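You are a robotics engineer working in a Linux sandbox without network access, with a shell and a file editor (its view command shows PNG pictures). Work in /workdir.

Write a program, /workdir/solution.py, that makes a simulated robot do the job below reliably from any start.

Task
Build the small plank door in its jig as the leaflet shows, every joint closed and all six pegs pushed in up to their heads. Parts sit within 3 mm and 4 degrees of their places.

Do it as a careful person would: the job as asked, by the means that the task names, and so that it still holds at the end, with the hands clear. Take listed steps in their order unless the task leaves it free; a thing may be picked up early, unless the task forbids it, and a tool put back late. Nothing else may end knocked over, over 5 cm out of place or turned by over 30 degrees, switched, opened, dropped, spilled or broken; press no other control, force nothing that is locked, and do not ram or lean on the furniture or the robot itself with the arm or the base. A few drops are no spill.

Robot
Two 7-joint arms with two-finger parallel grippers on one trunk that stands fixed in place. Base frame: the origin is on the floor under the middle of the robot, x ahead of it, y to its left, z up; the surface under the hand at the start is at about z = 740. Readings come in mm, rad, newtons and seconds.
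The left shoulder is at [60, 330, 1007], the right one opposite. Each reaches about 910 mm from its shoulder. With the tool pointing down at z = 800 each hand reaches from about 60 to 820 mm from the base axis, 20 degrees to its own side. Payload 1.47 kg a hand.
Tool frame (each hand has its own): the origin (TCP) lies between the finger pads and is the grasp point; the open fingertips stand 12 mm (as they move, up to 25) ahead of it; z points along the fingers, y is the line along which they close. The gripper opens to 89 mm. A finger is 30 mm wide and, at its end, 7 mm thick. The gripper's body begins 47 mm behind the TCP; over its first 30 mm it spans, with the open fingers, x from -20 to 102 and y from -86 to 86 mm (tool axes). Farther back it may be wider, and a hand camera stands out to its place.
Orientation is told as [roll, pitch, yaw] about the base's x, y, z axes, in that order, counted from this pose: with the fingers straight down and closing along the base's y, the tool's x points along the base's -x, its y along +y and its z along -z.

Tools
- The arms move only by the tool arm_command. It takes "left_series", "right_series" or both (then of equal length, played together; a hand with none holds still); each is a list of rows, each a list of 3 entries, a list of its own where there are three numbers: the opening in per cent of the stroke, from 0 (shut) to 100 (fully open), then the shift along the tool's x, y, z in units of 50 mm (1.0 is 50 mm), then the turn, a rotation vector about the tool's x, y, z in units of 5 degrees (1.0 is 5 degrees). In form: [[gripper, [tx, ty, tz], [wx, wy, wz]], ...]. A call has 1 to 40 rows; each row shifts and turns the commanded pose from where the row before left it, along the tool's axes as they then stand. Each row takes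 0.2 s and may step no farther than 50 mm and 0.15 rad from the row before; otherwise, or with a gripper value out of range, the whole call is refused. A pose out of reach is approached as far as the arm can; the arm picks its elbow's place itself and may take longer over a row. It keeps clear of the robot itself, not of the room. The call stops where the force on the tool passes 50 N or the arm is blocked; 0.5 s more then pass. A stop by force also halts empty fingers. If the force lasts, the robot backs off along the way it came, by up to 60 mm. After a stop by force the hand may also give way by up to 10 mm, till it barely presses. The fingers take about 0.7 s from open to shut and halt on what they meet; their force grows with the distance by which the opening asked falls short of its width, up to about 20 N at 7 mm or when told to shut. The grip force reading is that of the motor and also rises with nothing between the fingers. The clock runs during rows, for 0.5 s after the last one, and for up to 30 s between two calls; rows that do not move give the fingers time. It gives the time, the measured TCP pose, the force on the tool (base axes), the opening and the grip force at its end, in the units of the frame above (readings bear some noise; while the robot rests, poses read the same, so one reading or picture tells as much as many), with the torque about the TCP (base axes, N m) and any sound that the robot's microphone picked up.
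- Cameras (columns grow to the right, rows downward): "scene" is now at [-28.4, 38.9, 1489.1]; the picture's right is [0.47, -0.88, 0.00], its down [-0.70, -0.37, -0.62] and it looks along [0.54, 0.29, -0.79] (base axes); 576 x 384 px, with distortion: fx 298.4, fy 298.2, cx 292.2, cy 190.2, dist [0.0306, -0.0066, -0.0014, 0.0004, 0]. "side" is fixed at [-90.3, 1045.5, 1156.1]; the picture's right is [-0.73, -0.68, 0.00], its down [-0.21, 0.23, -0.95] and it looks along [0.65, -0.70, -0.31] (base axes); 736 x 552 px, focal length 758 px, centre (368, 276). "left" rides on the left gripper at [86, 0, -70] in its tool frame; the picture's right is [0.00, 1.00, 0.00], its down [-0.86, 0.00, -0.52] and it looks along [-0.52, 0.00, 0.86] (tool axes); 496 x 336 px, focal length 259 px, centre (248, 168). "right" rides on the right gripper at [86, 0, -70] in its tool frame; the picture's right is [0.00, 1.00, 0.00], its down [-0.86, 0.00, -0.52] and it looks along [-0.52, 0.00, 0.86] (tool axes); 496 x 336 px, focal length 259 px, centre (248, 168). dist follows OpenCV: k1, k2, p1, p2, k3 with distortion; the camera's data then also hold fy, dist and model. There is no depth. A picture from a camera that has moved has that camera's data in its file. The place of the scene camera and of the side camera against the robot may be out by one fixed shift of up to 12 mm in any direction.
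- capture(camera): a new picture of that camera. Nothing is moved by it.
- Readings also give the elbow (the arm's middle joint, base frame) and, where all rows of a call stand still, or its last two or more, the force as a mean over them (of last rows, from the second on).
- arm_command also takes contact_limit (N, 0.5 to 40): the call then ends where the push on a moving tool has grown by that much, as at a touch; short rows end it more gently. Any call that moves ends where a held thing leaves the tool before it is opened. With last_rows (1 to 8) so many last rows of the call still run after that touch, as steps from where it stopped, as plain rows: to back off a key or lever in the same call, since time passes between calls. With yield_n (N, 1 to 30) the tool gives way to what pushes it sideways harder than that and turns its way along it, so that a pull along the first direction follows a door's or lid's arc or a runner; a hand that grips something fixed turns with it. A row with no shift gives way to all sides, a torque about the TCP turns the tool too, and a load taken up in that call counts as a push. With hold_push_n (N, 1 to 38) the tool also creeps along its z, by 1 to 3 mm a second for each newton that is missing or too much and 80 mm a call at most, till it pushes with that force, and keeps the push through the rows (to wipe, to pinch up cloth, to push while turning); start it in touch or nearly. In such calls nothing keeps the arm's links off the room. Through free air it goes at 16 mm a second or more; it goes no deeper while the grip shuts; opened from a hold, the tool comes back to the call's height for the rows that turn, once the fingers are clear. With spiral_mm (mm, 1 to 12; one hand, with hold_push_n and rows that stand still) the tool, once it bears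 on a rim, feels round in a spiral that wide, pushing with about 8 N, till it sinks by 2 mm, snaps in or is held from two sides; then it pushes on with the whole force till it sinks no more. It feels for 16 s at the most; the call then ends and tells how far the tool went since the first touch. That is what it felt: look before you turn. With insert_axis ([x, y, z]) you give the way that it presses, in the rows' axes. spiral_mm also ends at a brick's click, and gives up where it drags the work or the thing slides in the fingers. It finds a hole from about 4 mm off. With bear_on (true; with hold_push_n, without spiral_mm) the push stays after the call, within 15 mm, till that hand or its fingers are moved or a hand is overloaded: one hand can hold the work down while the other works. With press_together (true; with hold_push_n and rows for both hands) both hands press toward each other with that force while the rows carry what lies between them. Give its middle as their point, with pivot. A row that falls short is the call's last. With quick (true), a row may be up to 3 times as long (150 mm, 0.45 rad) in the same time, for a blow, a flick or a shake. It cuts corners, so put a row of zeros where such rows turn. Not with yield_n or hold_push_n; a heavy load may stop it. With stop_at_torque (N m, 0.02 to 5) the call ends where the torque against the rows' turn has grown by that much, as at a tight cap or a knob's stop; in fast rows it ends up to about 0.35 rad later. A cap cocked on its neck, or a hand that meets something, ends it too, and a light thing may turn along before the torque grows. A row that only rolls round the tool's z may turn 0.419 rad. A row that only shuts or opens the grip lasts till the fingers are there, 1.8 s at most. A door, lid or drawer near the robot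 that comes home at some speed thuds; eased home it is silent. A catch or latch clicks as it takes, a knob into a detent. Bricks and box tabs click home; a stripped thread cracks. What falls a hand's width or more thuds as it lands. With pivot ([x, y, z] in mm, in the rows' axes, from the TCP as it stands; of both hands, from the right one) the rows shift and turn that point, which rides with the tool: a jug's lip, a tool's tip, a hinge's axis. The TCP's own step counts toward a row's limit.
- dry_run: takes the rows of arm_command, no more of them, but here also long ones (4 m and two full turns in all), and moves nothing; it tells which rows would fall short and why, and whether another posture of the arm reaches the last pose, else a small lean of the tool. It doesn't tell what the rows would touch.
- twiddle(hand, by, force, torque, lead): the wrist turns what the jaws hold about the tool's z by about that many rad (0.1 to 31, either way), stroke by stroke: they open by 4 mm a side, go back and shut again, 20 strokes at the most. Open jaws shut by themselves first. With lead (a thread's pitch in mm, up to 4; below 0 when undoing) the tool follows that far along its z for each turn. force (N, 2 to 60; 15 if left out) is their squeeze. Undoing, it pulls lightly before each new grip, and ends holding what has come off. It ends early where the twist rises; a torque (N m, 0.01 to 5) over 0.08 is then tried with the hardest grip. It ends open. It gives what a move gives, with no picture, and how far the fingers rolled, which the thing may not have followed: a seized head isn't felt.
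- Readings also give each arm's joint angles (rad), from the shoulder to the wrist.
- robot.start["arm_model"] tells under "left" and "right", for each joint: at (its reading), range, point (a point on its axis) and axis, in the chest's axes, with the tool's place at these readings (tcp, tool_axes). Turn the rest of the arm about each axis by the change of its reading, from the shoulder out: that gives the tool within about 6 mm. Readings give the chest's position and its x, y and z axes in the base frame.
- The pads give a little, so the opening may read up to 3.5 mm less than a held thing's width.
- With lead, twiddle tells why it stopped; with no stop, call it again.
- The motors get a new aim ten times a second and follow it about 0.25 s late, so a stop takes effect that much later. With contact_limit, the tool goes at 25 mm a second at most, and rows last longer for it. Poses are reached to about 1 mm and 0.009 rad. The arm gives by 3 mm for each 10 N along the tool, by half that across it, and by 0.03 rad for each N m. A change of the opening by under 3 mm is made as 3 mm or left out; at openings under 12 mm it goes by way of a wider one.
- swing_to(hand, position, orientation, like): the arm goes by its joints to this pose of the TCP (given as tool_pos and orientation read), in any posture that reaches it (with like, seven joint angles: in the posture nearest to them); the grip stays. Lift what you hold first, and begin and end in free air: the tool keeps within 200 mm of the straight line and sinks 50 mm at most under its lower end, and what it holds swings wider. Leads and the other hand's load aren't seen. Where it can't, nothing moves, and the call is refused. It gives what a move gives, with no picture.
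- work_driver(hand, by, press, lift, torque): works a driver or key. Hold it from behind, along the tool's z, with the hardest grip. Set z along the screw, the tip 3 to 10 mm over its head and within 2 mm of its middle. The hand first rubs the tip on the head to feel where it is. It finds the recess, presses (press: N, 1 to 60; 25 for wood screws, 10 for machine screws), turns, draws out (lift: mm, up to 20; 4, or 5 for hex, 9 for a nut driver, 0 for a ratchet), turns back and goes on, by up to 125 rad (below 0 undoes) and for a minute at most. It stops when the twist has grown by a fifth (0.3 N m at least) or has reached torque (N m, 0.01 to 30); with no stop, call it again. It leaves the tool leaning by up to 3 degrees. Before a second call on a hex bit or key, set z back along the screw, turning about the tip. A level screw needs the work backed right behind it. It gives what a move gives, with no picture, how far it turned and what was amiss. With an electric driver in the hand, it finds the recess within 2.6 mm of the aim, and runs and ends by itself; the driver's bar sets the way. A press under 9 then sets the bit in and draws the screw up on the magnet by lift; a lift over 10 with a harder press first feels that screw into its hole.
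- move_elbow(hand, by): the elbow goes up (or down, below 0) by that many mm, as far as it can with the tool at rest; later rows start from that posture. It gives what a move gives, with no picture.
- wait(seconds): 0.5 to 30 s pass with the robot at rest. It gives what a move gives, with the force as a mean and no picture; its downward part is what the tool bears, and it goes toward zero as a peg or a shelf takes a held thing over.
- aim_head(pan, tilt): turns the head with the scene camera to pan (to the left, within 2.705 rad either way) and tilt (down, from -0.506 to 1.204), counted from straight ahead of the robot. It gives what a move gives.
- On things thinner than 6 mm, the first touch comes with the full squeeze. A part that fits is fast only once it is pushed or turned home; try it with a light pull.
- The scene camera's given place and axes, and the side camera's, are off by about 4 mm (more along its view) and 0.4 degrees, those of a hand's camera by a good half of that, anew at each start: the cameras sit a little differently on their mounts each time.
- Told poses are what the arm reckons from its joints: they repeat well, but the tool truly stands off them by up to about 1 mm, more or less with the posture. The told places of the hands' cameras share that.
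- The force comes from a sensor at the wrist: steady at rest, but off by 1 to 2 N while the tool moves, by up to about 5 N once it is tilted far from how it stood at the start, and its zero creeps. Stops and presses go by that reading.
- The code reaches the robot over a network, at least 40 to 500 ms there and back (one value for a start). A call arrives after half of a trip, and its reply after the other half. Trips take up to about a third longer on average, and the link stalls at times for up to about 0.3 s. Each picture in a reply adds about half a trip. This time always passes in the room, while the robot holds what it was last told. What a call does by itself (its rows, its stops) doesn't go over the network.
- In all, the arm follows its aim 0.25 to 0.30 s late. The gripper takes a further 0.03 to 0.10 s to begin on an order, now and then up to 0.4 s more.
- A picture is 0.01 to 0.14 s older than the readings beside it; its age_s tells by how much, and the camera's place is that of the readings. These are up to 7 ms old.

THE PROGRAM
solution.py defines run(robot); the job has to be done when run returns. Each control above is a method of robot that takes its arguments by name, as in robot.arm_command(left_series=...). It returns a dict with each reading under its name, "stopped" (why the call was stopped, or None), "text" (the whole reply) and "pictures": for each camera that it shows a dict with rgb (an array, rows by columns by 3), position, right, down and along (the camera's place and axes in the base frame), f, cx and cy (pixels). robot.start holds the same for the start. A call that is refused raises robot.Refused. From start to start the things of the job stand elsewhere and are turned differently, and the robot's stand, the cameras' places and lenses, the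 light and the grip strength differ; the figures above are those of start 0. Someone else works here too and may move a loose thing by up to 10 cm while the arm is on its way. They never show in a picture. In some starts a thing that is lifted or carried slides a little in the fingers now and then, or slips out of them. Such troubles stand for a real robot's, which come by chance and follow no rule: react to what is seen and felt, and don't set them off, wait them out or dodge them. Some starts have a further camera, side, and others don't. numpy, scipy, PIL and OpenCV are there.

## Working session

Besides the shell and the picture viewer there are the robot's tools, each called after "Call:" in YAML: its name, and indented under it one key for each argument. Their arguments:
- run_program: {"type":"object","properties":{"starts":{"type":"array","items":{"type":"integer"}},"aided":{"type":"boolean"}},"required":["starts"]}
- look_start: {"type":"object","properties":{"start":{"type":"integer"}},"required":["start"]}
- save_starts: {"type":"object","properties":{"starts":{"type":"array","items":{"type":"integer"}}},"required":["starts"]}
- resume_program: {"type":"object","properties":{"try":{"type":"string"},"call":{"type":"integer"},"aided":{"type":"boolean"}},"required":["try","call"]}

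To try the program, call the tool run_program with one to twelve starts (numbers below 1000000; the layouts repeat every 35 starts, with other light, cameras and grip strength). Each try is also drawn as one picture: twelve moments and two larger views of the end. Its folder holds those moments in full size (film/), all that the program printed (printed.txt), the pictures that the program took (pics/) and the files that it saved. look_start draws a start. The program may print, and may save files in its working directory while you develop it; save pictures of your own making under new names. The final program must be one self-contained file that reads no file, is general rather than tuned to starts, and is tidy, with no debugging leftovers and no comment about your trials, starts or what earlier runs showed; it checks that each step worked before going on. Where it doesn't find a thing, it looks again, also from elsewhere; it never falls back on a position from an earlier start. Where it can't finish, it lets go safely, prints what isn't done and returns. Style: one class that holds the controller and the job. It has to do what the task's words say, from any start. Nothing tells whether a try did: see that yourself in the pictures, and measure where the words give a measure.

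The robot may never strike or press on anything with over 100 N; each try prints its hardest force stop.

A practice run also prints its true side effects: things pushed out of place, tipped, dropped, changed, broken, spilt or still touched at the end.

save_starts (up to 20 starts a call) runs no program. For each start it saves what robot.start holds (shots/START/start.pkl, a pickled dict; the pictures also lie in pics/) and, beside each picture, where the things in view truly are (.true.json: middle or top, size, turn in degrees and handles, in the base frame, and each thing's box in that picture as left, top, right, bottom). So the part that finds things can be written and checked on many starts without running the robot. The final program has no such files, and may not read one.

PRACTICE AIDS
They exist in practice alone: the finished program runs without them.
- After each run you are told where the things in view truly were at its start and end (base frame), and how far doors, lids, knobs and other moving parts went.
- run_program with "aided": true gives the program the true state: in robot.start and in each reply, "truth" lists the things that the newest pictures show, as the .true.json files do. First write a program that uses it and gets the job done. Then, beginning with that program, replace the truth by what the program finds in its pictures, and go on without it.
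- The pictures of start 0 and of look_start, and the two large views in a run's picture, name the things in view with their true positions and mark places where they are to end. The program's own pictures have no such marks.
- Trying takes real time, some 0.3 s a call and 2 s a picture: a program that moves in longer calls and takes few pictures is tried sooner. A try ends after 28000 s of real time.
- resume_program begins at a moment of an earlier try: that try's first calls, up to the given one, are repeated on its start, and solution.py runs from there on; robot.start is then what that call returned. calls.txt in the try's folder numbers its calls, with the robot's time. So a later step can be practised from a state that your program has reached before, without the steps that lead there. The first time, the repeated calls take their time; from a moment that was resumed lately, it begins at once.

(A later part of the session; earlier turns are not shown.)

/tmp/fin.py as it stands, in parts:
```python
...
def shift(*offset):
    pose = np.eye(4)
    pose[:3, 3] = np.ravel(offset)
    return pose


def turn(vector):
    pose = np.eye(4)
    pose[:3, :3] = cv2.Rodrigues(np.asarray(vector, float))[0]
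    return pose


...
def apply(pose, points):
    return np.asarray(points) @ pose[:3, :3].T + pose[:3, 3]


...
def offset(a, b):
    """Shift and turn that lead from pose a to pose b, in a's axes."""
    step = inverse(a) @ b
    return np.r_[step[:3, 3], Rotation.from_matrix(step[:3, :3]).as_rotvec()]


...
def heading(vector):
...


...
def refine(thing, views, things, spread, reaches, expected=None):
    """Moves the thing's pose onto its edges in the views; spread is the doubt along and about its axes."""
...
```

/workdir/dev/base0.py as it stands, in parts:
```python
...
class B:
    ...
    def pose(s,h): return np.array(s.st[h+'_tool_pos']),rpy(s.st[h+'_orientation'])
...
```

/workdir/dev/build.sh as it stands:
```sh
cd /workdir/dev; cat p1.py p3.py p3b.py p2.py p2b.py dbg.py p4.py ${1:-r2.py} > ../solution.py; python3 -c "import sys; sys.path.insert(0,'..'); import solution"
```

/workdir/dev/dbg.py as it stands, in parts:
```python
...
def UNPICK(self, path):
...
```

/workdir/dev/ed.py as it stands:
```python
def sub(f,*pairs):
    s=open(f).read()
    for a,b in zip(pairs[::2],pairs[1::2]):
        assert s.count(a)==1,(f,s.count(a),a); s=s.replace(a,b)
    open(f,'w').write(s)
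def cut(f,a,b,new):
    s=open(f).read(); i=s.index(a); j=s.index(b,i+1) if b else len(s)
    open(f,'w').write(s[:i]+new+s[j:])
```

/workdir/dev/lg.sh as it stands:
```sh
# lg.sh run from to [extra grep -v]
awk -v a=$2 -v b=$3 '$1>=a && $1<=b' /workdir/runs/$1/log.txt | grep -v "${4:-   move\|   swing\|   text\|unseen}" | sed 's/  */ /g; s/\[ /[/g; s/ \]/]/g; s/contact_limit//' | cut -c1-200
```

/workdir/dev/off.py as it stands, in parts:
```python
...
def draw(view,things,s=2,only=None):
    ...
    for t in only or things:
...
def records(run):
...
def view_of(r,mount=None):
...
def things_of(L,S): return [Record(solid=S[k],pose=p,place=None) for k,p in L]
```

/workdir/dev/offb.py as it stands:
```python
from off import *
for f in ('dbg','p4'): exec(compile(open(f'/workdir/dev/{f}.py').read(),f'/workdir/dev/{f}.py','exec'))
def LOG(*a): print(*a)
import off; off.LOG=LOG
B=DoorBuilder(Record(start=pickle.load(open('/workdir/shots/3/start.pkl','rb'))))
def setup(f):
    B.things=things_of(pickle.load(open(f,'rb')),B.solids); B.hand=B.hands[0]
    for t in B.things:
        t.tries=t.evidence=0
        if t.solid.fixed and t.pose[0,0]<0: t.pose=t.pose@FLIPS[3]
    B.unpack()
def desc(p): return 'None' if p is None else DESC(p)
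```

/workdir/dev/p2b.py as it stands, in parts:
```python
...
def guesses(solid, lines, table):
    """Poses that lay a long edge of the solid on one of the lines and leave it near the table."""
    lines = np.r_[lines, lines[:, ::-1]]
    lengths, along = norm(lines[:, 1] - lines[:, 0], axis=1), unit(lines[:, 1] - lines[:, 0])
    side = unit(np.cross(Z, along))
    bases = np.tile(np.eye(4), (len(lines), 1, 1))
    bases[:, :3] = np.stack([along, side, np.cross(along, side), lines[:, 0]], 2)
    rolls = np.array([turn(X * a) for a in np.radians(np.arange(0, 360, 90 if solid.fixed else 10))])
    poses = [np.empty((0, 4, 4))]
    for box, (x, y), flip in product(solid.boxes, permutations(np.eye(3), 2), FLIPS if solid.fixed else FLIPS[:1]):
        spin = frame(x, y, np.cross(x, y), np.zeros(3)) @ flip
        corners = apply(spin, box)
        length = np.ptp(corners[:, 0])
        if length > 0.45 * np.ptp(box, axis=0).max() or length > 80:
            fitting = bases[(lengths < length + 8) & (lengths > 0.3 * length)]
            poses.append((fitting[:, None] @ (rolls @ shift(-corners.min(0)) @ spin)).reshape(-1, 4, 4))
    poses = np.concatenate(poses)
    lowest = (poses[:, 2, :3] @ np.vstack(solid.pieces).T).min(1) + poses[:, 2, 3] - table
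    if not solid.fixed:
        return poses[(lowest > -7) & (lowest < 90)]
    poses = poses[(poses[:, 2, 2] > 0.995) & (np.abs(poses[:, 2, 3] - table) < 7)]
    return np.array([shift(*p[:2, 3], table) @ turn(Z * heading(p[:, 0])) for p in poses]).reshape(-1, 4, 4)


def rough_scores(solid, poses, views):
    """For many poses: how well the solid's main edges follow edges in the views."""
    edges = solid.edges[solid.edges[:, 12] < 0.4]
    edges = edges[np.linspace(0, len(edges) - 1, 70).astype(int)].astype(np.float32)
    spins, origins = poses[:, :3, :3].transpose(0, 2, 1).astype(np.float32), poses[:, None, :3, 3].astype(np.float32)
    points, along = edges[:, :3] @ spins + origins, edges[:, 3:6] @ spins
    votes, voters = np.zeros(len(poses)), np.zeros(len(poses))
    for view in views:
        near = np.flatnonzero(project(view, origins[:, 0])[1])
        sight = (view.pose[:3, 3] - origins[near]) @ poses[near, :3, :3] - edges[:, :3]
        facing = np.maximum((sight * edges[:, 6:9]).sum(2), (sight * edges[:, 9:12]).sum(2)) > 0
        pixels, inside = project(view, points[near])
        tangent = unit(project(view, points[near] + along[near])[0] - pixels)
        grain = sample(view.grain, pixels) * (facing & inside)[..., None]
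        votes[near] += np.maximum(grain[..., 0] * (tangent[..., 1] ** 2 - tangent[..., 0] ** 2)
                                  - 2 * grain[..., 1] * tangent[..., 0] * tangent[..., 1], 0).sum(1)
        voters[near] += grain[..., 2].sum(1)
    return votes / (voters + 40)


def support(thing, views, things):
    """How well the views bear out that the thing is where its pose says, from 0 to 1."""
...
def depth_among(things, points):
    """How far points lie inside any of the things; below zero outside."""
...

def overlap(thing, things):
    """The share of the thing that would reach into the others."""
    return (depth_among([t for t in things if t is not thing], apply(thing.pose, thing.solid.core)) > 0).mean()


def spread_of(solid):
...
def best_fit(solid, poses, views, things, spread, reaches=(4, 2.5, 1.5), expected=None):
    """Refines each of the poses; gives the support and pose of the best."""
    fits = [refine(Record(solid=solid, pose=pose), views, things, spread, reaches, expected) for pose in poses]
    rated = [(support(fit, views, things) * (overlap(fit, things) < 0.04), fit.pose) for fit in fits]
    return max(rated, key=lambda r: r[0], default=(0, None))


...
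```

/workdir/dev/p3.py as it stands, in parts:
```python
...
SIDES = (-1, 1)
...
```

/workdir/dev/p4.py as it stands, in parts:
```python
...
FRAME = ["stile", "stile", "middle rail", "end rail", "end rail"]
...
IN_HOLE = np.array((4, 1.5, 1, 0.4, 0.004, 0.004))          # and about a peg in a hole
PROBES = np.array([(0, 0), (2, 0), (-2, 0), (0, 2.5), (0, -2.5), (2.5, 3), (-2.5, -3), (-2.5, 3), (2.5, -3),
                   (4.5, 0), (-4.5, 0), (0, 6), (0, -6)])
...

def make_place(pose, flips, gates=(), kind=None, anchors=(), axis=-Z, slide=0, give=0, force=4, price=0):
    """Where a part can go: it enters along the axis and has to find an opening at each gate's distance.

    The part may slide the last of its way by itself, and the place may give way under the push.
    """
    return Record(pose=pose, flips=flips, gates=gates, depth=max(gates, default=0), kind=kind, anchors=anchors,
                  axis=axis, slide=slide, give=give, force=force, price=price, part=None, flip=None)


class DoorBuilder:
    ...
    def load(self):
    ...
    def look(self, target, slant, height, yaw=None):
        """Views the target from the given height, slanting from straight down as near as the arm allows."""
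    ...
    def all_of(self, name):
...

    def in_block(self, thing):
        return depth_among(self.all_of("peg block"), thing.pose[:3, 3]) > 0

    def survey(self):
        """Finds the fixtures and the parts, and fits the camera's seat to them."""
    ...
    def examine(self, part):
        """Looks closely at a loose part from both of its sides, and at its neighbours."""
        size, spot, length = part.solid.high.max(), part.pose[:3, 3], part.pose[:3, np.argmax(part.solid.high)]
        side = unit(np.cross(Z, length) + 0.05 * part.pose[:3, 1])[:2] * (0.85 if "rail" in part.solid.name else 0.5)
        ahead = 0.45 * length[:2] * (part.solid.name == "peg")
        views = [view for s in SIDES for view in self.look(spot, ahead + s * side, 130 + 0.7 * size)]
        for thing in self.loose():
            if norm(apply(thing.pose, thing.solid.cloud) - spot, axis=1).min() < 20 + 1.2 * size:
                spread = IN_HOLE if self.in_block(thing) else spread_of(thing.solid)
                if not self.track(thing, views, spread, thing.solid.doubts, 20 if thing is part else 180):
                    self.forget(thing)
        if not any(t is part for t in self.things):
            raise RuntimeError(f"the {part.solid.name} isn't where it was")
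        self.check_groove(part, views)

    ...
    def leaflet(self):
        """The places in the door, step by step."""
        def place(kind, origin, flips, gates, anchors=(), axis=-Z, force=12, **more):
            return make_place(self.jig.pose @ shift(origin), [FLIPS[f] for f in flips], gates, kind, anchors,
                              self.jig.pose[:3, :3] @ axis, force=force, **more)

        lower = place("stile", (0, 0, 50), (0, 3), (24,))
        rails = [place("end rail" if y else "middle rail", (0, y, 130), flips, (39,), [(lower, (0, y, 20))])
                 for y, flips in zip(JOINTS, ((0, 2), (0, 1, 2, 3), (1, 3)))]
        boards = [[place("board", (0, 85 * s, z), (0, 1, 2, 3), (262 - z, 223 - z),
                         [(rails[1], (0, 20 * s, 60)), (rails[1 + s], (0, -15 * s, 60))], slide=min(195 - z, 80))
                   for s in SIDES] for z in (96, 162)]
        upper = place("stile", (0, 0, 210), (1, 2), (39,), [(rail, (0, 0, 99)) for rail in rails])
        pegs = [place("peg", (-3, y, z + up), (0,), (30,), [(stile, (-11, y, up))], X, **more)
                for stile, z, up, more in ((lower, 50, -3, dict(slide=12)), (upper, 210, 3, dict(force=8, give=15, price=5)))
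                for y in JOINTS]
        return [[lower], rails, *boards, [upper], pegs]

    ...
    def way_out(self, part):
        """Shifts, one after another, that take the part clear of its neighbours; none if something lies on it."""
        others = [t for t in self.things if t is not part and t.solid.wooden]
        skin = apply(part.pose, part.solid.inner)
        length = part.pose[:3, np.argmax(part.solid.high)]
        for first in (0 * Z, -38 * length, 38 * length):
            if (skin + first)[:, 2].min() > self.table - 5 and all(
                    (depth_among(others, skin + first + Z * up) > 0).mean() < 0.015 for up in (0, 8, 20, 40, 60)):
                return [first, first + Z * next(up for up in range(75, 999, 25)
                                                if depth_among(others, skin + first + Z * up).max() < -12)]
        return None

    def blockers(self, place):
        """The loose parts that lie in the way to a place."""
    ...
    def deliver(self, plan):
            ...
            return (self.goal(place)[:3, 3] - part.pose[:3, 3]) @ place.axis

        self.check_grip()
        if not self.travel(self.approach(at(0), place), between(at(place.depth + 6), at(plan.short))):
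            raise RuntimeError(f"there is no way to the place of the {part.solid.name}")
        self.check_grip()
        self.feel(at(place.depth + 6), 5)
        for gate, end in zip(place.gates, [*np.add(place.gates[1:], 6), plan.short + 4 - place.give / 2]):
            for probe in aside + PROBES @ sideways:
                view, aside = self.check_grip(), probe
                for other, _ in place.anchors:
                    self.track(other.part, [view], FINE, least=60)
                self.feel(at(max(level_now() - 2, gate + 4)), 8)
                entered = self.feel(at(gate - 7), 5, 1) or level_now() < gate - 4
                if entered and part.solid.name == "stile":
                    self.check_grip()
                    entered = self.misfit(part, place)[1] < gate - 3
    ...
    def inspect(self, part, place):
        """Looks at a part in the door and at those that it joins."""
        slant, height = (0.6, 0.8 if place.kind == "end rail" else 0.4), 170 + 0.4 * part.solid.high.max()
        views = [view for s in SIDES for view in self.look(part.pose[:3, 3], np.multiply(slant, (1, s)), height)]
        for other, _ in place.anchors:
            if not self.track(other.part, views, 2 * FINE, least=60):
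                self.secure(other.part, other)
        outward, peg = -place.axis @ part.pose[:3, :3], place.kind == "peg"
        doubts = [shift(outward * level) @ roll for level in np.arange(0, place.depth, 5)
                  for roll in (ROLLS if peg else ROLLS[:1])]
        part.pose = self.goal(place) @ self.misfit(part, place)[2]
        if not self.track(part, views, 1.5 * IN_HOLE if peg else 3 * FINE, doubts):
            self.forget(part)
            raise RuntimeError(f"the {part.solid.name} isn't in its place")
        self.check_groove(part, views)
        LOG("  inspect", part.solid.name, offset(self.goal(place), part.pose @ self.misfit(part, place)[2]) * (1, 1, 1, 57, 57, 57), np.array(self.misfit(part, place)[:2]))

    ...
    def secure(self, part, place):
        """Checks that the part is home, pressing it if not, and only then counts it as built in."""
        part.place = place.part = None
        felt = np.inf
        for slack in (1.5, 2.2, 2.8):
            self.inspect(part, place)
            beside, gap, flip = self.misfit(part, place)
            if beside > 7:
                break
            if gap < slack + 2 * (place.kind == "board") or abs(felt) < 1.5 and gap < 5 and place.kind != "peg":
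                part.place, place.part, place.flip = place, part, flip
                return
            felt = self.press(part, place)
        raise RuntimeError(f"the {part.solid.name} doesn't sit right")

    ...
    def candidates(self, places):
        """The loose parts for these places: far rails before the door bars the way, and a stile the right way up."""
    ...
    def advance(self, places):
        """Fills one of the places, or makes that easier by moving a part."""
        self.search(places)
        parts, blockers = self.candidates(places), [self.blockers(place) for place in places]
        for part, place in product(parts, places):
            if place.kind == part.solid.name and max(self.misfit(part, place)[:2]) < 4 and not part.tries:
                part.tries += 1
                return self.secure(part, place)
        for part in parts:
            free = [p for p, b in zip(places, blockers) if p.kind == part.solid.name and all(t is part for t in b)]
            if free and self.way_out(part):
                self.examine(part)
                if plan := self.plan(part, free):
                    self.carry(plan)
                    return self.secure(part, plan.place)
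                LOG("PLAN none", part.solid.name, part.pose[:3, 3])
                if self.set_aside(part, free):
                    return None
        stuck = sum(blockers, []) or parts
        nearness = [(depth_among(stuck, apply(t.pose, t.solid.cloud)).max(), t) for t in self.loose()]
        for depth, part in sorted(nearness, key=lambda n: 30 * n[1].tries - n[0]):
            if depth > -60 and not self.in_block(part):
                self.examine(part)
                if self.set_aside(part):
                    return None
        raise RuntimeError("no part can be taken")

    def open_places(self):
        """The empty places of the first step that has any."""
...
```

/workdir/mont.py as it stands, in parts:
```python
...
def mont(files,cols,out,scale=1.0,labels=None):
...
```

```bash
cd /workdir/dev; sh lg.sh 019_start33 550 640 "text\|unseen\|swing" | cut -c1-150 | grep -v "move.*\] [0-9.]* \[" | head -60
```

```text
 551 move [513.4 -3. 874.4] miss [-0.38 0.01 -1.05 -0. -0. -0.] F [-0.7 0. -0.3] [-0.04 -0.04 0.09] 22.1 {'': 15} [-0.91 1.46 1.38 2.17 -0.86 0.43 -0.
 553 move [513.4 -3.3 934.22] miss [-0.3 0.2 -0.17 -0. -0.11 -0.] F [-1.1 -0.3 -0.4] [-0.03 -0.07 0.14] 22.1 {'': 15} [-0.93 1.4 1.51 2.17 -0.79 0.5 -
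 555 view 53
 557 view 54
 557 track board 60 [0.75] [511.93 -31.11 812.92] [-0.61 -1.81 -0.35 -0.24 -0.31 0.8]
 557 CHECKPOINT 197 view 55
 559 view 55
 562 view 56
 562 track stile 350 [0.85 0.59] [362.38 269.62 760.55] [0.05 0.18 -0.27 -0.22 0.03 0.08]
 562 track stile 567 [0.89 0.76] [446.29 254.71 760.34] [0.35 0.37 -0.79 0.11 0.52 -0.02]
 563 FAILTRACK middle rail 196 [0. 0.42] [632.99 470.73 785.08] [-2.02 -3. 0.27 1.47 -2.39 -2.13]
 563 track end rail 188 [0.74 0.62] [662.02 207.12 750.64] [0.11 -0.09 -0.15 0.21 -0.15 -0.23]
 563 PLAN stile at [446. 255. 760.] -> [572. 289. 790.] cost -1.7 ease 1.00 w 22/36 pick [-0. 0. 97.] home [0. -0. 90.] short 0 grip [0. 0. 12.] n16
 566 view 57
 566 track stile 214 [0.86] [446.44 255.02 760.75] [-0.19 -0.28 0.41 -0.04 -0. 0.1]
 568 move [446.45 255.02 772.9] miss [0.11 -0.23 0.1 -0.24 0.01 0.19] F [-0.7 0.1 -0.6] [-0.01 -0.09 0.01] 35.6 {'': 8} [-1.23 0.77 1.37 2.44 -1.09 0.
 569 view 58
 569 track stile 114 [0.76] [446.67 255.2 760.99] [-0.25 -0.15 0.24 0.03 0.03 0.02]
 574 move [446.45 255.02 847.9] miss [-0.82 -0.05 0.1 -0.13 0.01 0.19] F [-0.4 -0.3 -2.1] [0.03 -0.05 0.01] 22.1 {'': 25} [-1.42 0.75 1.68 2.42 -0.9 1
 574 view 59
 575 track stile 100 [0.74] [446.69 254.18 836.3] [-0.16 0.08 0.31 -0.2 0. -0.1]
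 578 view 60
 578 track stile 100 [0.76] [570.99 288.97 844.1] [-0.03 0.19 0.1 0.12 0.01 -0.03]
 580 move [571.46 289.3 831.78] miss [-0.3 0.04 -0.08 -0.01 0.04 0.06] F [-0.7 0.2 -1.6] [-0.03 -0.09 0.] 22.1 {'': 5} [-1.03 0.87 1.32 1.98 -0.96 1.1
 580 view 61
 581 track stile 100 [0.78] [571.68 288.7 820.21] [0.01 0.06 0.11 -0.09 -0.01 -0.]
 581 move [571.47 289.38 829.7] miss [-0.28 -0.17 0.7 -0. 0.13 0.06] F [-0.5 0.1 -1.5] [-0.02 -0.07 0.] 22.1 {'': 8} [-1.03 0.87 1.32 1.98 -0.97 1.13 
 584 move [571.47 289.38 818.66] miss [-0.09 0.13 1.34 -0. -0.27 0.12] F [-0.2 0.8 -0.4] [-0.21 -0.09 0.05] 22.1 {'': 5} [-1.02 0.89 1.29 1.98 -0.98 1
 585 view 62
 585 track stile 100 [0.76] [571.76 288.87 808.56] [0.03 0.05 0.04 0.12 -0. 0.01]
 585 probe 24 [0. 0. 0.] True level 18.4
 587 move [571.5 289.41 805.62] miss [0.08 -0.09 6.08 -0.11 -0.1 0.19] F [0. 0.5 0.3] [0. -0.07 0.] 22.1 {'': 12} stopped in row 7 (left hand): the fo
 588 move [571.4 289.5 831.62] miss [0.3 -0.1 0.28 -0. -0.06 0.] F [-0.8 0.2 -1.6] [-0.04 -0.11 0.] 22.1 {'': 25} [-1.03 0.86 1.31 1.98 -0.95 1.11 -0.
 589 view 63
 589 track stile 100 [0.73] [571.46 288.96 820.75] [0.02 0.46 0.29 1.24 0.03 0.02]
 590 move [569.53 289.62 829.92] miss [0.28 0.48 0.28 -0.25 -0.32 0.16] F [-0.6 0. -1.7] [0. -0.09 0.01] 22.1 {'': 8} [-1.03 0.85 1.31 1.98 -0.96 1.12
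 593 move [569.53 289.62 818.34] miss [0.79 2.08 1.55 -0.13 -0.55 0.16] F [0.8 0.6 -1.9] [-0.06 -0.13 -0.06] 22.1 {'': 5} stopped in row 13 (left hand
 594 view 64
 594 track stile 100 [0.77] [571.76 290.11 808.93] [-0.01 -0.37 0.19 0.88 0.01 -0.01]
 594 probe 24 [-2. 0. 0.] False level 18.8
 595 move [571.6 290.4 831.14] miss [-0.49 -0.5 0.96 -0. -0.06 -0.11] F [-0.2 0.5 -2.] [-0.08 -0.02 0.] 22.1 {'': 25} [-1.02 0.85 1.31 1.98 -0.95 1.12
 596 view 65
 596 track stile 104 [0.76] [571.27 289.72 821.03] [-0.01 -0.13 -0.1 0.2 0.02 -0.02]
 597 move [573.52 288.91 830.1] miss [-0.74 -0.02 1.53 0.06 0.08 0.01] F [-0.4 -0.1 -1.9] [0.01 -0.06 0.01] 22.1 {'': 8} [-0.99 0.84 1.29 1.96 -0.96 1
 600 move [573.52 288.91 818.24] miss [-0.23 -1.01 -0.74 0.24 0.08 0.12] F [-3. -0.1 -1.1] [0. 0.01 0.04] 22.1 {'': 5} [-0.97 0.85 1.26 1.97 -0.98 1.1
 601 view 66
 601 track stile 106 [0.78] [572.56 289.02 806.32] [0.03 -0.16 -0.11 0.15 0.01 -0.01]
 601 probe 24 [2. -0. 0.] True level 16.1
 603 move [573.54 288.72 805.35] miss [0.18 -1.04 0.04 0.17 0.05 0.06] F [-4.5 -0.2 0.2] [0.05 -0.01 0.08] 22.1 {'': 12} [-0.96 0.87 1.23 1.97 -1. 1.0
 605 move [573.54 288.72 779.35] miss [0.91 -1.04 23.23 0.17 0.05 0.06] F [-4.4 -0.5 -0.2] [0.03 -0.04 0.08] 22.1 {'': 12} stopped in row 9 (left hand
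 605 home level 1.2 short 0
 607 move [572.6 288.6 861.6] miss [0.39 1.1 -0.12 -0.11 -0. 0.] F [-0.5 0.1 -0.6] [-0.01 -0.07 0.] 35.6 {'': 15} [-1.01 0.78 1.33 1.94 -0.89 1.17 -0.
 610 view 67
 612 view 68
 613 track stile 506 [0.84 0.83 0.45 0.36 0.44] [571.63 289.49 791.03] [0.02 -0.43 0.86 0. -0.1 0.1]
 613 inspect stile [-0.02 0.43 0.86 -0. 0.1 0.1] [0.62 0.89]
 613 CHECKPOINT 241 view 69
 617 view 69
 619 view 70
 621 view 71
```

```bash
cd /workdir; for f in runs/01[6-9]_*/log.txt; do echo -n "$(echo $f | cut -d/ -f2): "; grep -E "probe 24" $f | sed 's/.*probe 24 \[ *//; s/ *-\?0\.0* *\] / /; s/level//; s/  */ /g' | tr '\n' '|'; echo; done | grep '|.*|' | cut -c1-260; echo; for f in runs/01[7-9]_*/log.txt; do grep -E "find jig" $f | tail -1 | cut -c20-; done | tr -d '[]' | awk '{x=($3-22+25)%50-25; y=($4-40+25)%50-25; printf("%.1f,%.1f,%.1f ", x,y,$5-740)}'
```

```text
017_start14: 0. 0. False 20.2|-2. -0. True 17.4|
017_start26: 0. 0. True 18.1|-2. -0. True 18.6|2. 0. False 23.6|-0.01 2.5 False 24.7|0.01 -2.5 True 17.2|
017_start27: 0. 0. True 18.1|-2. -0. False 22.2|2. 0. True 17.7|
018_start38: 0. 0. False 21.0|-2. -0. True 17.6|
018_start42: 0. 0. False 36.6|-2. -0. False 31.8|2. 0. False 40.6|-0. 2.5 False 44.7|0. -2.5 False 47.5|-2.5 3. False 48.2|2.5 -3. False 47.2|2.5 3. False 47.7|-2.5 -3. False 48.0|-4.5 -0. False 48.3|4.5 0. False 47.0|-0. 6. False 48.0|0. -6. False 47.6|0. 0. 
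019_start29: 0. 0. False 20.3|-2. 0. True 17.8|
019_start32: 0. 0. False 20.4|-2. -0. True 18.3|
019_start33: 0. 0. True 17.6|-2. 0. False 20.7|2. -0. False 20.7|0. 2.5 True 19.1|-0. -2.5 False 16.7|-2.5 3. False 22.9|2.5 -3. False 22.8|2.5 3. False 23.7|-2.5 -3. False 23.4|-4.5 0.01 False 25.8|4.5 -0.01 False 25.6|0.01 6. False 16.8|-0.01 -6. False 16.6|

0.1,-0.1,-0.3 -0.4,0.9,-0.4 -0.8,-0.3,0.5 0.0,0.1,-0.4 -0.2,-0.5,-0.5 -0.6,-0.0,-0.2 0.1,0.7,-0.3 0.2,0.6,0.2 0.3,-0.4,-0.7 -0.1,-0.0,0.4 0.2,-0.1,-0.5 0.0,-0.6,-0.1 1.1,-0.2,-0.6 -0.1,0.9,-0.1 0.1,-0.1,-0.3 0.3,-0.8,0.1 -0.5,0.8,-1.1 -0.1,-0.1,-0.5 0.8,0.3,-0.9 -1.0,-0.8,0.1 0.0,0.7,-1.2 -0.4,-2.0,1.3 -0.1,0.5,-1.0 0.3,-0.6,-0.8 -0.8,0.1,-1.2 -0.8,0.5,-0.3 -0.2,0.6,-0.5 -0.3,-0.9,0.2 -0.3,0.4,0.2 -0.5,-0.3,-0.4 0.4,0.1,-0.6 -0.2,-0.7,-1.0 
```

```bash
cd /workdir; python3 - <<'EOF'
import pickle,glob,numpy as np
np.set_printoptions(suppress=True,precision=2,linewidth=200)
E=[]
for f in sorted(glob.glob('runs/01[7-9]_*/things.pkl')):
    p=[p for n,p in pickle.load(open(f,'rb')) if n=='jig'][0]
    e=np.r_[(p[0,3]-22+25)%50-25,(p[1,3]-40+25)%50-25,p[2,3]-740,np.degrees(np.arctan2(p[1,0],p[0,0]))]; E.append(e)
    if abs(e[:3]).max()>0.9: print(f[5:-11],e)
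print(np.mean(E,0),np.std(E,0))
EOF
```

```text
018_start15 [ 1.3  -0.26 -0.95 -0.06]
018_start17 [-0.17  0.91  0.21  0.1 ]
018_start38 [-0.49  0.65 -0.91  0.09]
018_start42 [ 1.01  0.27 -1.13  0.02]
018_start43 [-0.96 -0.85  0.08 -0.06]
018_start46 [ 0.02  0.64 -1.26  0.11]
018_start54 [-0.3  -2.02  1.47 -0.12]
019_start22 [-0.05  0.43 -1.1   0.09]
019_start30 [-0.82  0.02 -1.15  0.03]
019_start31 [-0.94  0.49 -0.3   0.09]
019_start33 [-0.35 -0.94  0.17 -0.06]
[-0.11 -0.06 -0.29  0.01] [0.51 0.62 0.59 0.06]
```

```bash
cd /workdir/dev; cat > t29.py <<'EOF'
from offb import *
R=records('019_start33'); S=B.solids
T=things_of(R[56]['things'],S); V=[view_of(R[i]) for i in (55,56)]
m=[t for t in T if t.solid.name=='middle rail'][0]; O=[t for t in T if t is not m]
print(m.pose)
print([(t.solid.name,overlap(m,[t]),overlap(t,[m]),depth_among([t],apply(m.pose,m.solid.cloud)).max()) for t in O if depth_among([t],apply(m.pose,m.solid.cloud)).max()>-3])
f=refine(Record(solid=m.solid,pose=m.pose),V,O,spread_of(m.solid),(6,4,2.5,1.5)); print(offset(m.pose,f.pose),support(f,V,O),overlap(f,O),support(m,V,O))
mont([draw(v,T,2) for v in V]+[draw(view_of(R[i]),T,2) for i in (150,151)],2,'/workdir/view/a.png',0.75,list('abcd'))
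EOF
python3 t29.py; sh lg.sh 019_start33 940 965 | head
```

```text
[[ -0.02  -0.93  -0.38 630.26]
 [  0.4   -0.35   0.85 470.24]
 [ -0.92  -0.13   0.38 782.74]
 [  0.     0.     0.     1.  ]]
[('jig', np.float64(0.0), np.float64(0.0), np.float64(-0.20735871442616371)), ('end rail', np.float64(0.0942622950819672), np.float64(0.1358695652173913), np.float64(2.7164873915017096))]
[ 1.47 -1.09  0.4   0.    0.01 -0.02] 0.730157808549839 0.09016393442622951 0.6271233484238521
 940 view 154
 942 view 155
 946 find end rail 0.71 0.71 [605.35 540.91 790.32]
 952 view 156
 955 view 157
 955 track middle rail 363 [0.77] [629.95 471.17 782.08] [0.91 0.12 0.2 0.07 -0.17 0.16]
 964 PLAN middle rail at [630. 471. 782.] -> [572. 289. 870.] cost 0.8 ease 0.31 w 50/57 pick [5. -6. -69.] home [-0. -70. 180.] short 0 grip [-21. -0. -2.] n34
```

View /workdir/view/a.png

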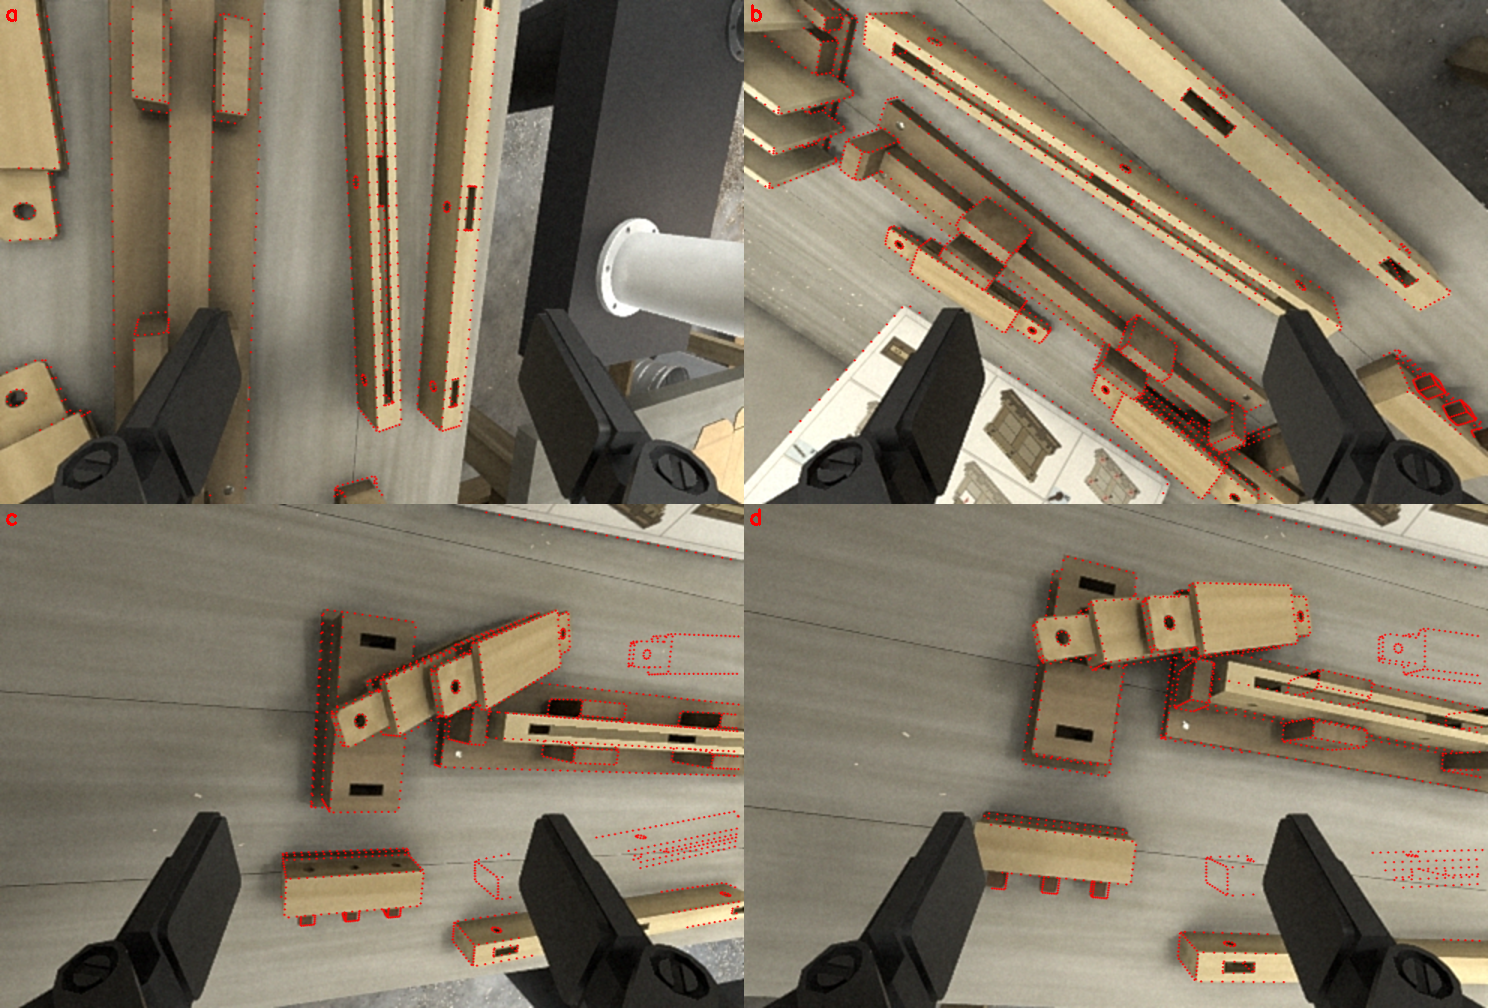

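```bash
cd /workdir/dev; cat > t30.py <<'EOF'
from offb import *
UNPICK(B,'../runs/019_start33/state_154.pkl')
places=B.open_places(); parts=B.candidates(places); print(parts[0].pose, B.way_out(parts[0]), [t.solid.name for t in B.blockers(places[0])])
EOF
python3 t30.py; sh lg.sh 019_start33 1156 1260 "text\|unseen\|swing\|move\|view" | cut -c1-150
```

```text
[[ -0.99   0.13   0.01 447.15]
 [ -0.13  -0.99  -0.07 253.14]
 [  0.    -0.07   1.   761.76]
 [  0.     0.     0.     1.  ]] None []
 1156 PLAN board at [512. -31. 812.] -> [572. 204. 836.] cost 2.1 ease 1.00 w 66/80 pick [0. -49. -1.] home [58. -69. -50.] short 32 grip [-5. -7. -0.
 1173 track board 48 [0.4 0.33] [511.45 -31.54 812.5] [0.08 0.03 -0.25 0.24 -0.01 -0.01]
 1175 track board 25 [0.47] [511.55 -31.71 812.5] [-0.1 0. -0.17 0.02 -0.01 0.01]
 1180 track board 30 [0.4 0.59] [512.46 -32.01 892.03] [-1.29 3.39 0.07 0.69 0.04 -0.27]
 1184 track board 29 [0.52] [571.42 205.05 1032.44] [0.28 -0.47 -0.08 -0.01 -0.01 0.13]
 1186 track board 29 [0.58] [571.97 205.04 1008.55] [-0.15 -0.19 0. -0.06 0.01 -0.16]
 1186 track middle rail 101 [0.63] [571.82 289.86 869.33] [-0.05 -0.46 -0.41 0.16 -0.04 0.02]
 1189 probe 166 [0. 0. 0.] True level 159.5
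 1192 track board 29 [0.59] [572.46 204.03 968.53] [-0.09 0.31 -0.01 -0.01 0.02 -0.18]
 1192 track middle rail 105 [0.74] [571.92 289.64 869.74] [0.1 -0.22 0.4 -0.08 -0.03 0.06]
 1196 probe 127 [0. 0. 0.] True level 119.7
 1203 home level 31.7 short 32
 1217 track middle rail 202 [0.69] [571.27 290. 870.34] [-0.65 0.37 0.6 0.05 -0.17 -0.83]
 1217 track end rail 248 [0.76] [571.09 124.04 870.59] [-0.61 0.16 0.42 -0.03 -0.41 0.16]
 1218 track board 40 [0.72 0.74 0.42 0.38 0.28 0.46 0.48 0.44 0.12 0.11 0.3 0.22 0.58 0.44 0.46 0.55 0.42 0.26 0.23 0.28 0.22 0.37 0.23 0.16 0.11 0.16
 1218 inspect board [-1.81 0. 3.51 -0.06 -0.63 0.03] [2.21 3.62]
 1227 pressed 0.16551389580354225
 1238 track middle rail 145 [0.66] [571.74 289.63 870.52] [0.48 -0.37 0.18 -0.17 0.17 0.27]
 1239 track end rail 263 [0.71] [571.83 123.7 870.59] [0.75 -0.34 -0.01 0.01 0.03 0.01]
 1240 track board 40 [0.75 0.75 0.29 0.32 0.32 0.44 0.49 0.09 0.12 0.06 0.17 0.54 0.58 0.55 0.52 0.54 0.29 0.3 0.26 0.24 0.22 0.32 0.2 0.14 0.04 0.03 
 1240 inspect board [-0.15 -0.16 -0.25 -0.05 -0.03 0.02] [0.24 -0.2]
 1248 track board 64 [0.76] [551.66 -30.82 781.84] [0.42 0.03 0.21 -0.11 -0.24 0.18]
```

```bash
cd /workdir/dev; cp p4.py p4_019.py; cp p2b.py p2b_019.py; cat > /tmp/e.py <<'EOF'
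import sys; sys.path.insert(0,'/workdir/dev')
from ed import *
sub('p2b.py','apply(thing.pose, thing.solid.core)) > 0).mean()','apply(thing.pose, thing.solid.core)) > 1.5).mean()',
'(overlap(fit, things) < 0.04)','(overlap(fit, things) < 0.03)')
sub('p4.py',
'''    def in_block(self, thing):
        return depth_among(self.all_of("peg block"), thing.pose[:3, 3]) > 0

''','',
'''                spread = IN_HOLE if self.in_block(thing) else spread_of(thing.solid)
''','''                stored = depth_among(self.all_of("peg block"), thing.pose[:3, 3]) > 0
                spread = IN_HOLE if stored else spread_of(thing.solid)
''',
'''            if depth > -60 and not self.in_block(part):
''','''            if depth > (-60 if part.solid.name in FRAME else -3):
''',
'''            if (skin + first)[:, 2].min() > self.table - 5 and all(
                    (depth_among(others, skin + first + Z * up) > 0).mean() < 0.015 for up in (0, 8, 20, 40, 60)):''',
'''            if first[2] >= min(self.table - 5 - skin[:, 2].min(), 0) and all(
                    (depth_among(others, skin + first + Z * up) > 0).mean() < 0.015 for up in (2, 8, 20, 40, 60)):''',
'''def make_place(pose, flips, gates=(), kind=None, anchors=(), axis=-Z, slide=0, give=0, force=4, price=0):
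    """Where a part can go: it enters along the axis and has to find an opening at each gate's distance.
''','''def make_place(pose, flips, gates=(), kind=None, anchors=(), axis=-Z, slide=0, give=0, force=4, price=0, probes=PROBES):
    """Where a part can go: it enters along the axis and has to find an opening at each gate's distance.
''',
'force=force, price=price, part=None, flip=None)','force=force, price=price, probes=probes, part=None, flip=None)',
'(0, 3), (24,))','(0, 3), (24,), probes=np.r_[PROBES[:9] / 2, PROBES[1:9]])',
'aside + PROBES @ sideways','aside + place.probes @ sideways',
'''        slant, height = (0.6, 0.8 if place.kind == "end rail" else 0.4), 170 + 0.4 * part.solid.high.max()
        views = [view for s in SIDES for view in self.look(part.pose[:3, 3], np.multiply(slant, (1, s)), height)]
''','''        ahead, aside = {"end rail": (0, 0.8), "peg": (0, 0.4)}.get(place.kind, (0.3, 0.4))
        height = 170 + 0.4 * part.solid.high.max()
        views = [view for s in SIDES for view in self.look(part.pose[:3, 3], (0.6 + s * ahead, s * aside), height)]
''',
'''            if gap < slack + 2 * (place.kind == "board") or abs(felt) < 1.5 and gap < 5 and place.kind != "peg":
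''','''            board = place.kind == "board"
            if gap < slack + 2 * board or abs(felt) < 1.5 and (board or gap < 5 and place.kind != "peg"):
''')
EOF
python3 /tmp/e.py; cat > t31.py <<'EOF'
from offb import *
import resource
rss=lambda:resource.getrusage(0).ru_maxrss>>10
R=records(sys.argv[1]); n=next(i for i,r in enumerate(R) if r['things']); R=R[:n]; print(n,rss())
V=[view_of(r) for r in R]; print('views',rss())
B.hand=B.hands[0]; B.sweep=lambda *a:V if not B.things else []
import offb
def LOG(*a): print(*a,'rss',rss(),'t %.0f'%time.process_time())
offb.LOG=LOG; offb.SAVE=lambda *a:None
B.survey()
EOF
python3 t31.py 019_start33
```

```text
20 172
views 224
  find jig 0.38 0.38 [576.4  291.28 739.89] rss 651 t 7
  find stand 0.31 0.31 [572.7  590.51 739.94] rss 651 t 7
  find peg block 0.42 0.42 [433.67 -29.74 739.89] rss 651 t 8
  find peg block 0.36 0.36 [430.13 590.4  739.87] rss 651 t 9
  find jig 0.70 0.70 [571.67 289.1  740.16] rss 651 t 13
  find stand 0.61 0.61 [571.77 589.28 740.06] rss 651 t 14
  find peg block 0.66 0.66 [427.21 -30.89 740.48] rss 651 t 14
  find peg block 0.64 0.64 [427.43 589.57 740.05] rss 651 t 15
  find full rack 0.68 0.68 [571.28 -30.86 740.48] rss 723 t 18
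  find leaflet 0.55 0.55 [762.42 363.86 740.57] rss 723 t 19
  find stile 0.77 0.77 [362.02 268.77 760.34] rss 723 t 20
  find stile 0.76 0.76 [446.73 254.24 760.45] rss 723 t 21
  find middle rail 0.65 0.65 [630.25 470.25 782.84] rss 723 t 24
  find end rail 0.70 0.70 [661.24 206.47 751.61] rss 723 t 26
  find end rail 0.67 0.67 [605.21 540.52 790.29] rss 723 t 27
missing [] mount [-1.94  3.31 -5.43 -0.33 -6.   -2.71] rss 723 t 30
```

```bash
cd /workdir/dev; cat > /tmp/e.py <<'EOF'
import sys; sys.path.insert(0,'/workdir/dev')
from ed import *
cut('p2b.py','            poses.append((fitting[:, None]','def rough_scores',
'''            laid = (fitting[:, None] @ (rolls @ shift(-corners.min(0)) @ spin)).reshape(-1, 4, 4)
            if solid.fixed:
                poses.append(laid[(laid[:, 2, 2] > 0.995) & (np.abs(laid[:, 2, 3] - table) < 7)])
            else:
                lowest = (laid[:, 2, :3] @ np.vstack(solid.pieces).T).min(1) + laid[:, 2, 3] - table
                poses.append(laid[(lowest > -7) & (lowest < 90)])
    poses = np.concatenate(poses)
    if solid.fixed:
        return np.array([shift(*p[:2, 3], table) @ turn(Z * heading(p[:, 0])) for p in poses]).reshape(-1, 4, 4)
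    return poses


''')
EOF
python3 /tmp/e.py; python3 t31.py 019_start33;  python3 t31.py 018_start54 | tail -12
```

```text
20 172
views 224
  find jig 0.38 0.38 [576.4  291.28 739.89] rss 250 t 7
  find stand 0.31 0.31 [572.7  590.51 739.94] rss 250 t 7
  find peg block 0.42 0.42 [433.67 -29.74 739.89] rss 250 t 8
  find peg block 0.36 0.36 [430.13 590.4  739.87] rss 250 t 8
  find jig 0.70 0.70 [571.67 289.1  740.16] rss 250 t 12
  find stand 0.61 0.61 [571.77 589.28 740.06] rss 250 t 13
  find peg block 0.66 0.66 [427.21 -30.89 740.48] rss 250 t 13
  find peg block 0.64 0.64 [427.43 589.57 740.05] rss 250 t 14
  find full rack 0.68 0.68 [571.28 -30.86 740.48] rss 293 t 16
  find leaflet 0.55 0.55 [762.42 363.86 740.57] rss 293 t 17
  find stile 0.77 0.77 [362.02 268.77 760.34] rss 293 t 19
  find stile 0.76 0.76 [446.73 254.24 760.45] rss 293 t 20
  find middle rail 0.65 0.65 [630.25 470.25 782.84] rss 321 t 22
  find end rail 0.70 0.70 [661.24 206.47 751.61] rss 333 t 24
  find end rail 0.67 0.67 [605.21 540.52 790.29] rss 333 t 26
missing [] mount [-1.94  3.31 -5.43 -0.33 -6.   -2.71] rss 333 t 30
  find jig 0.72 0.72 [671.58 237.99 741.33] rss 286 t 14
  find stand 0.69 0.69 [672.18 537.85 740.49] rss 286 t 14
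  find peg block 0.60 0.60 [527.97 538.1  740.23] rss 286 t 15
  find peg block 0.57 0.57 [526.69 -81.8  740.2 ] rss 286 t 16
  find full rack 0.67 0.67 [670.69 -82.06 740.78] rss 286 t 18
  find leaflet 0.41 0.41 [842.47 301.68 740.14] rss 286 t 19
  find stile 0.77 0.77 [552.59 238.   761.84] rss 286 t 20
  find stile 0.72 0.72 [454.52 183.75 761.42] rss 286 t 22
  find middle rail 0.66 0.66 [851.73 530.47 817.99] rss 368 t 24
  find end rail 0.73 0.73 [767.06 440.31 752.65] rss 390 t 29
  find end rail 0.71 0.71 [437.98 534.2  752.12] rss 411 t 32
missing [] mount [ 0.46  0.14 -3.31 -2.22 -3.89  2.38] rss 411 t 38
```

```bash
cd /workdir/dev; timeout 500 python3 t8.py 33r 22r 31r 30r 2>&1 | cut -c1-150 | grep -E "==|FAIL|ASIDE|DRAG|Error"; sh build.sh
```

```text
== 33r [572. 289.] s1.00/0(0s) 
  DRAG left middle rail [array([631., 457.]), array([631., 457.]), array([682., 329.])] [23.  1. 24.] [ 0. -0. -6.] (4s) 
== 22r [622. 240.] 
  ASIDE left end rail at [683. 405. 768.] -> [481. 730. 750.] cost 0.0 ease 0.88 w 40/54 pick [ -0. 15. 178.] home [ 0. -0. -150.] short 0 grip [ 0. 0
== 31r [521. 240.] 
  ASIDE left end rail at [466. 89. 769.] -> [380. 730. 751.] cost -0.6 ease 0.70 w 40/54 pick [ 0. -15. 171.] home [ 0. -0. 30.] short 0 grip [ 0. 0. 
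== 30r [571. 340.] s1.00/0(0s) 
```

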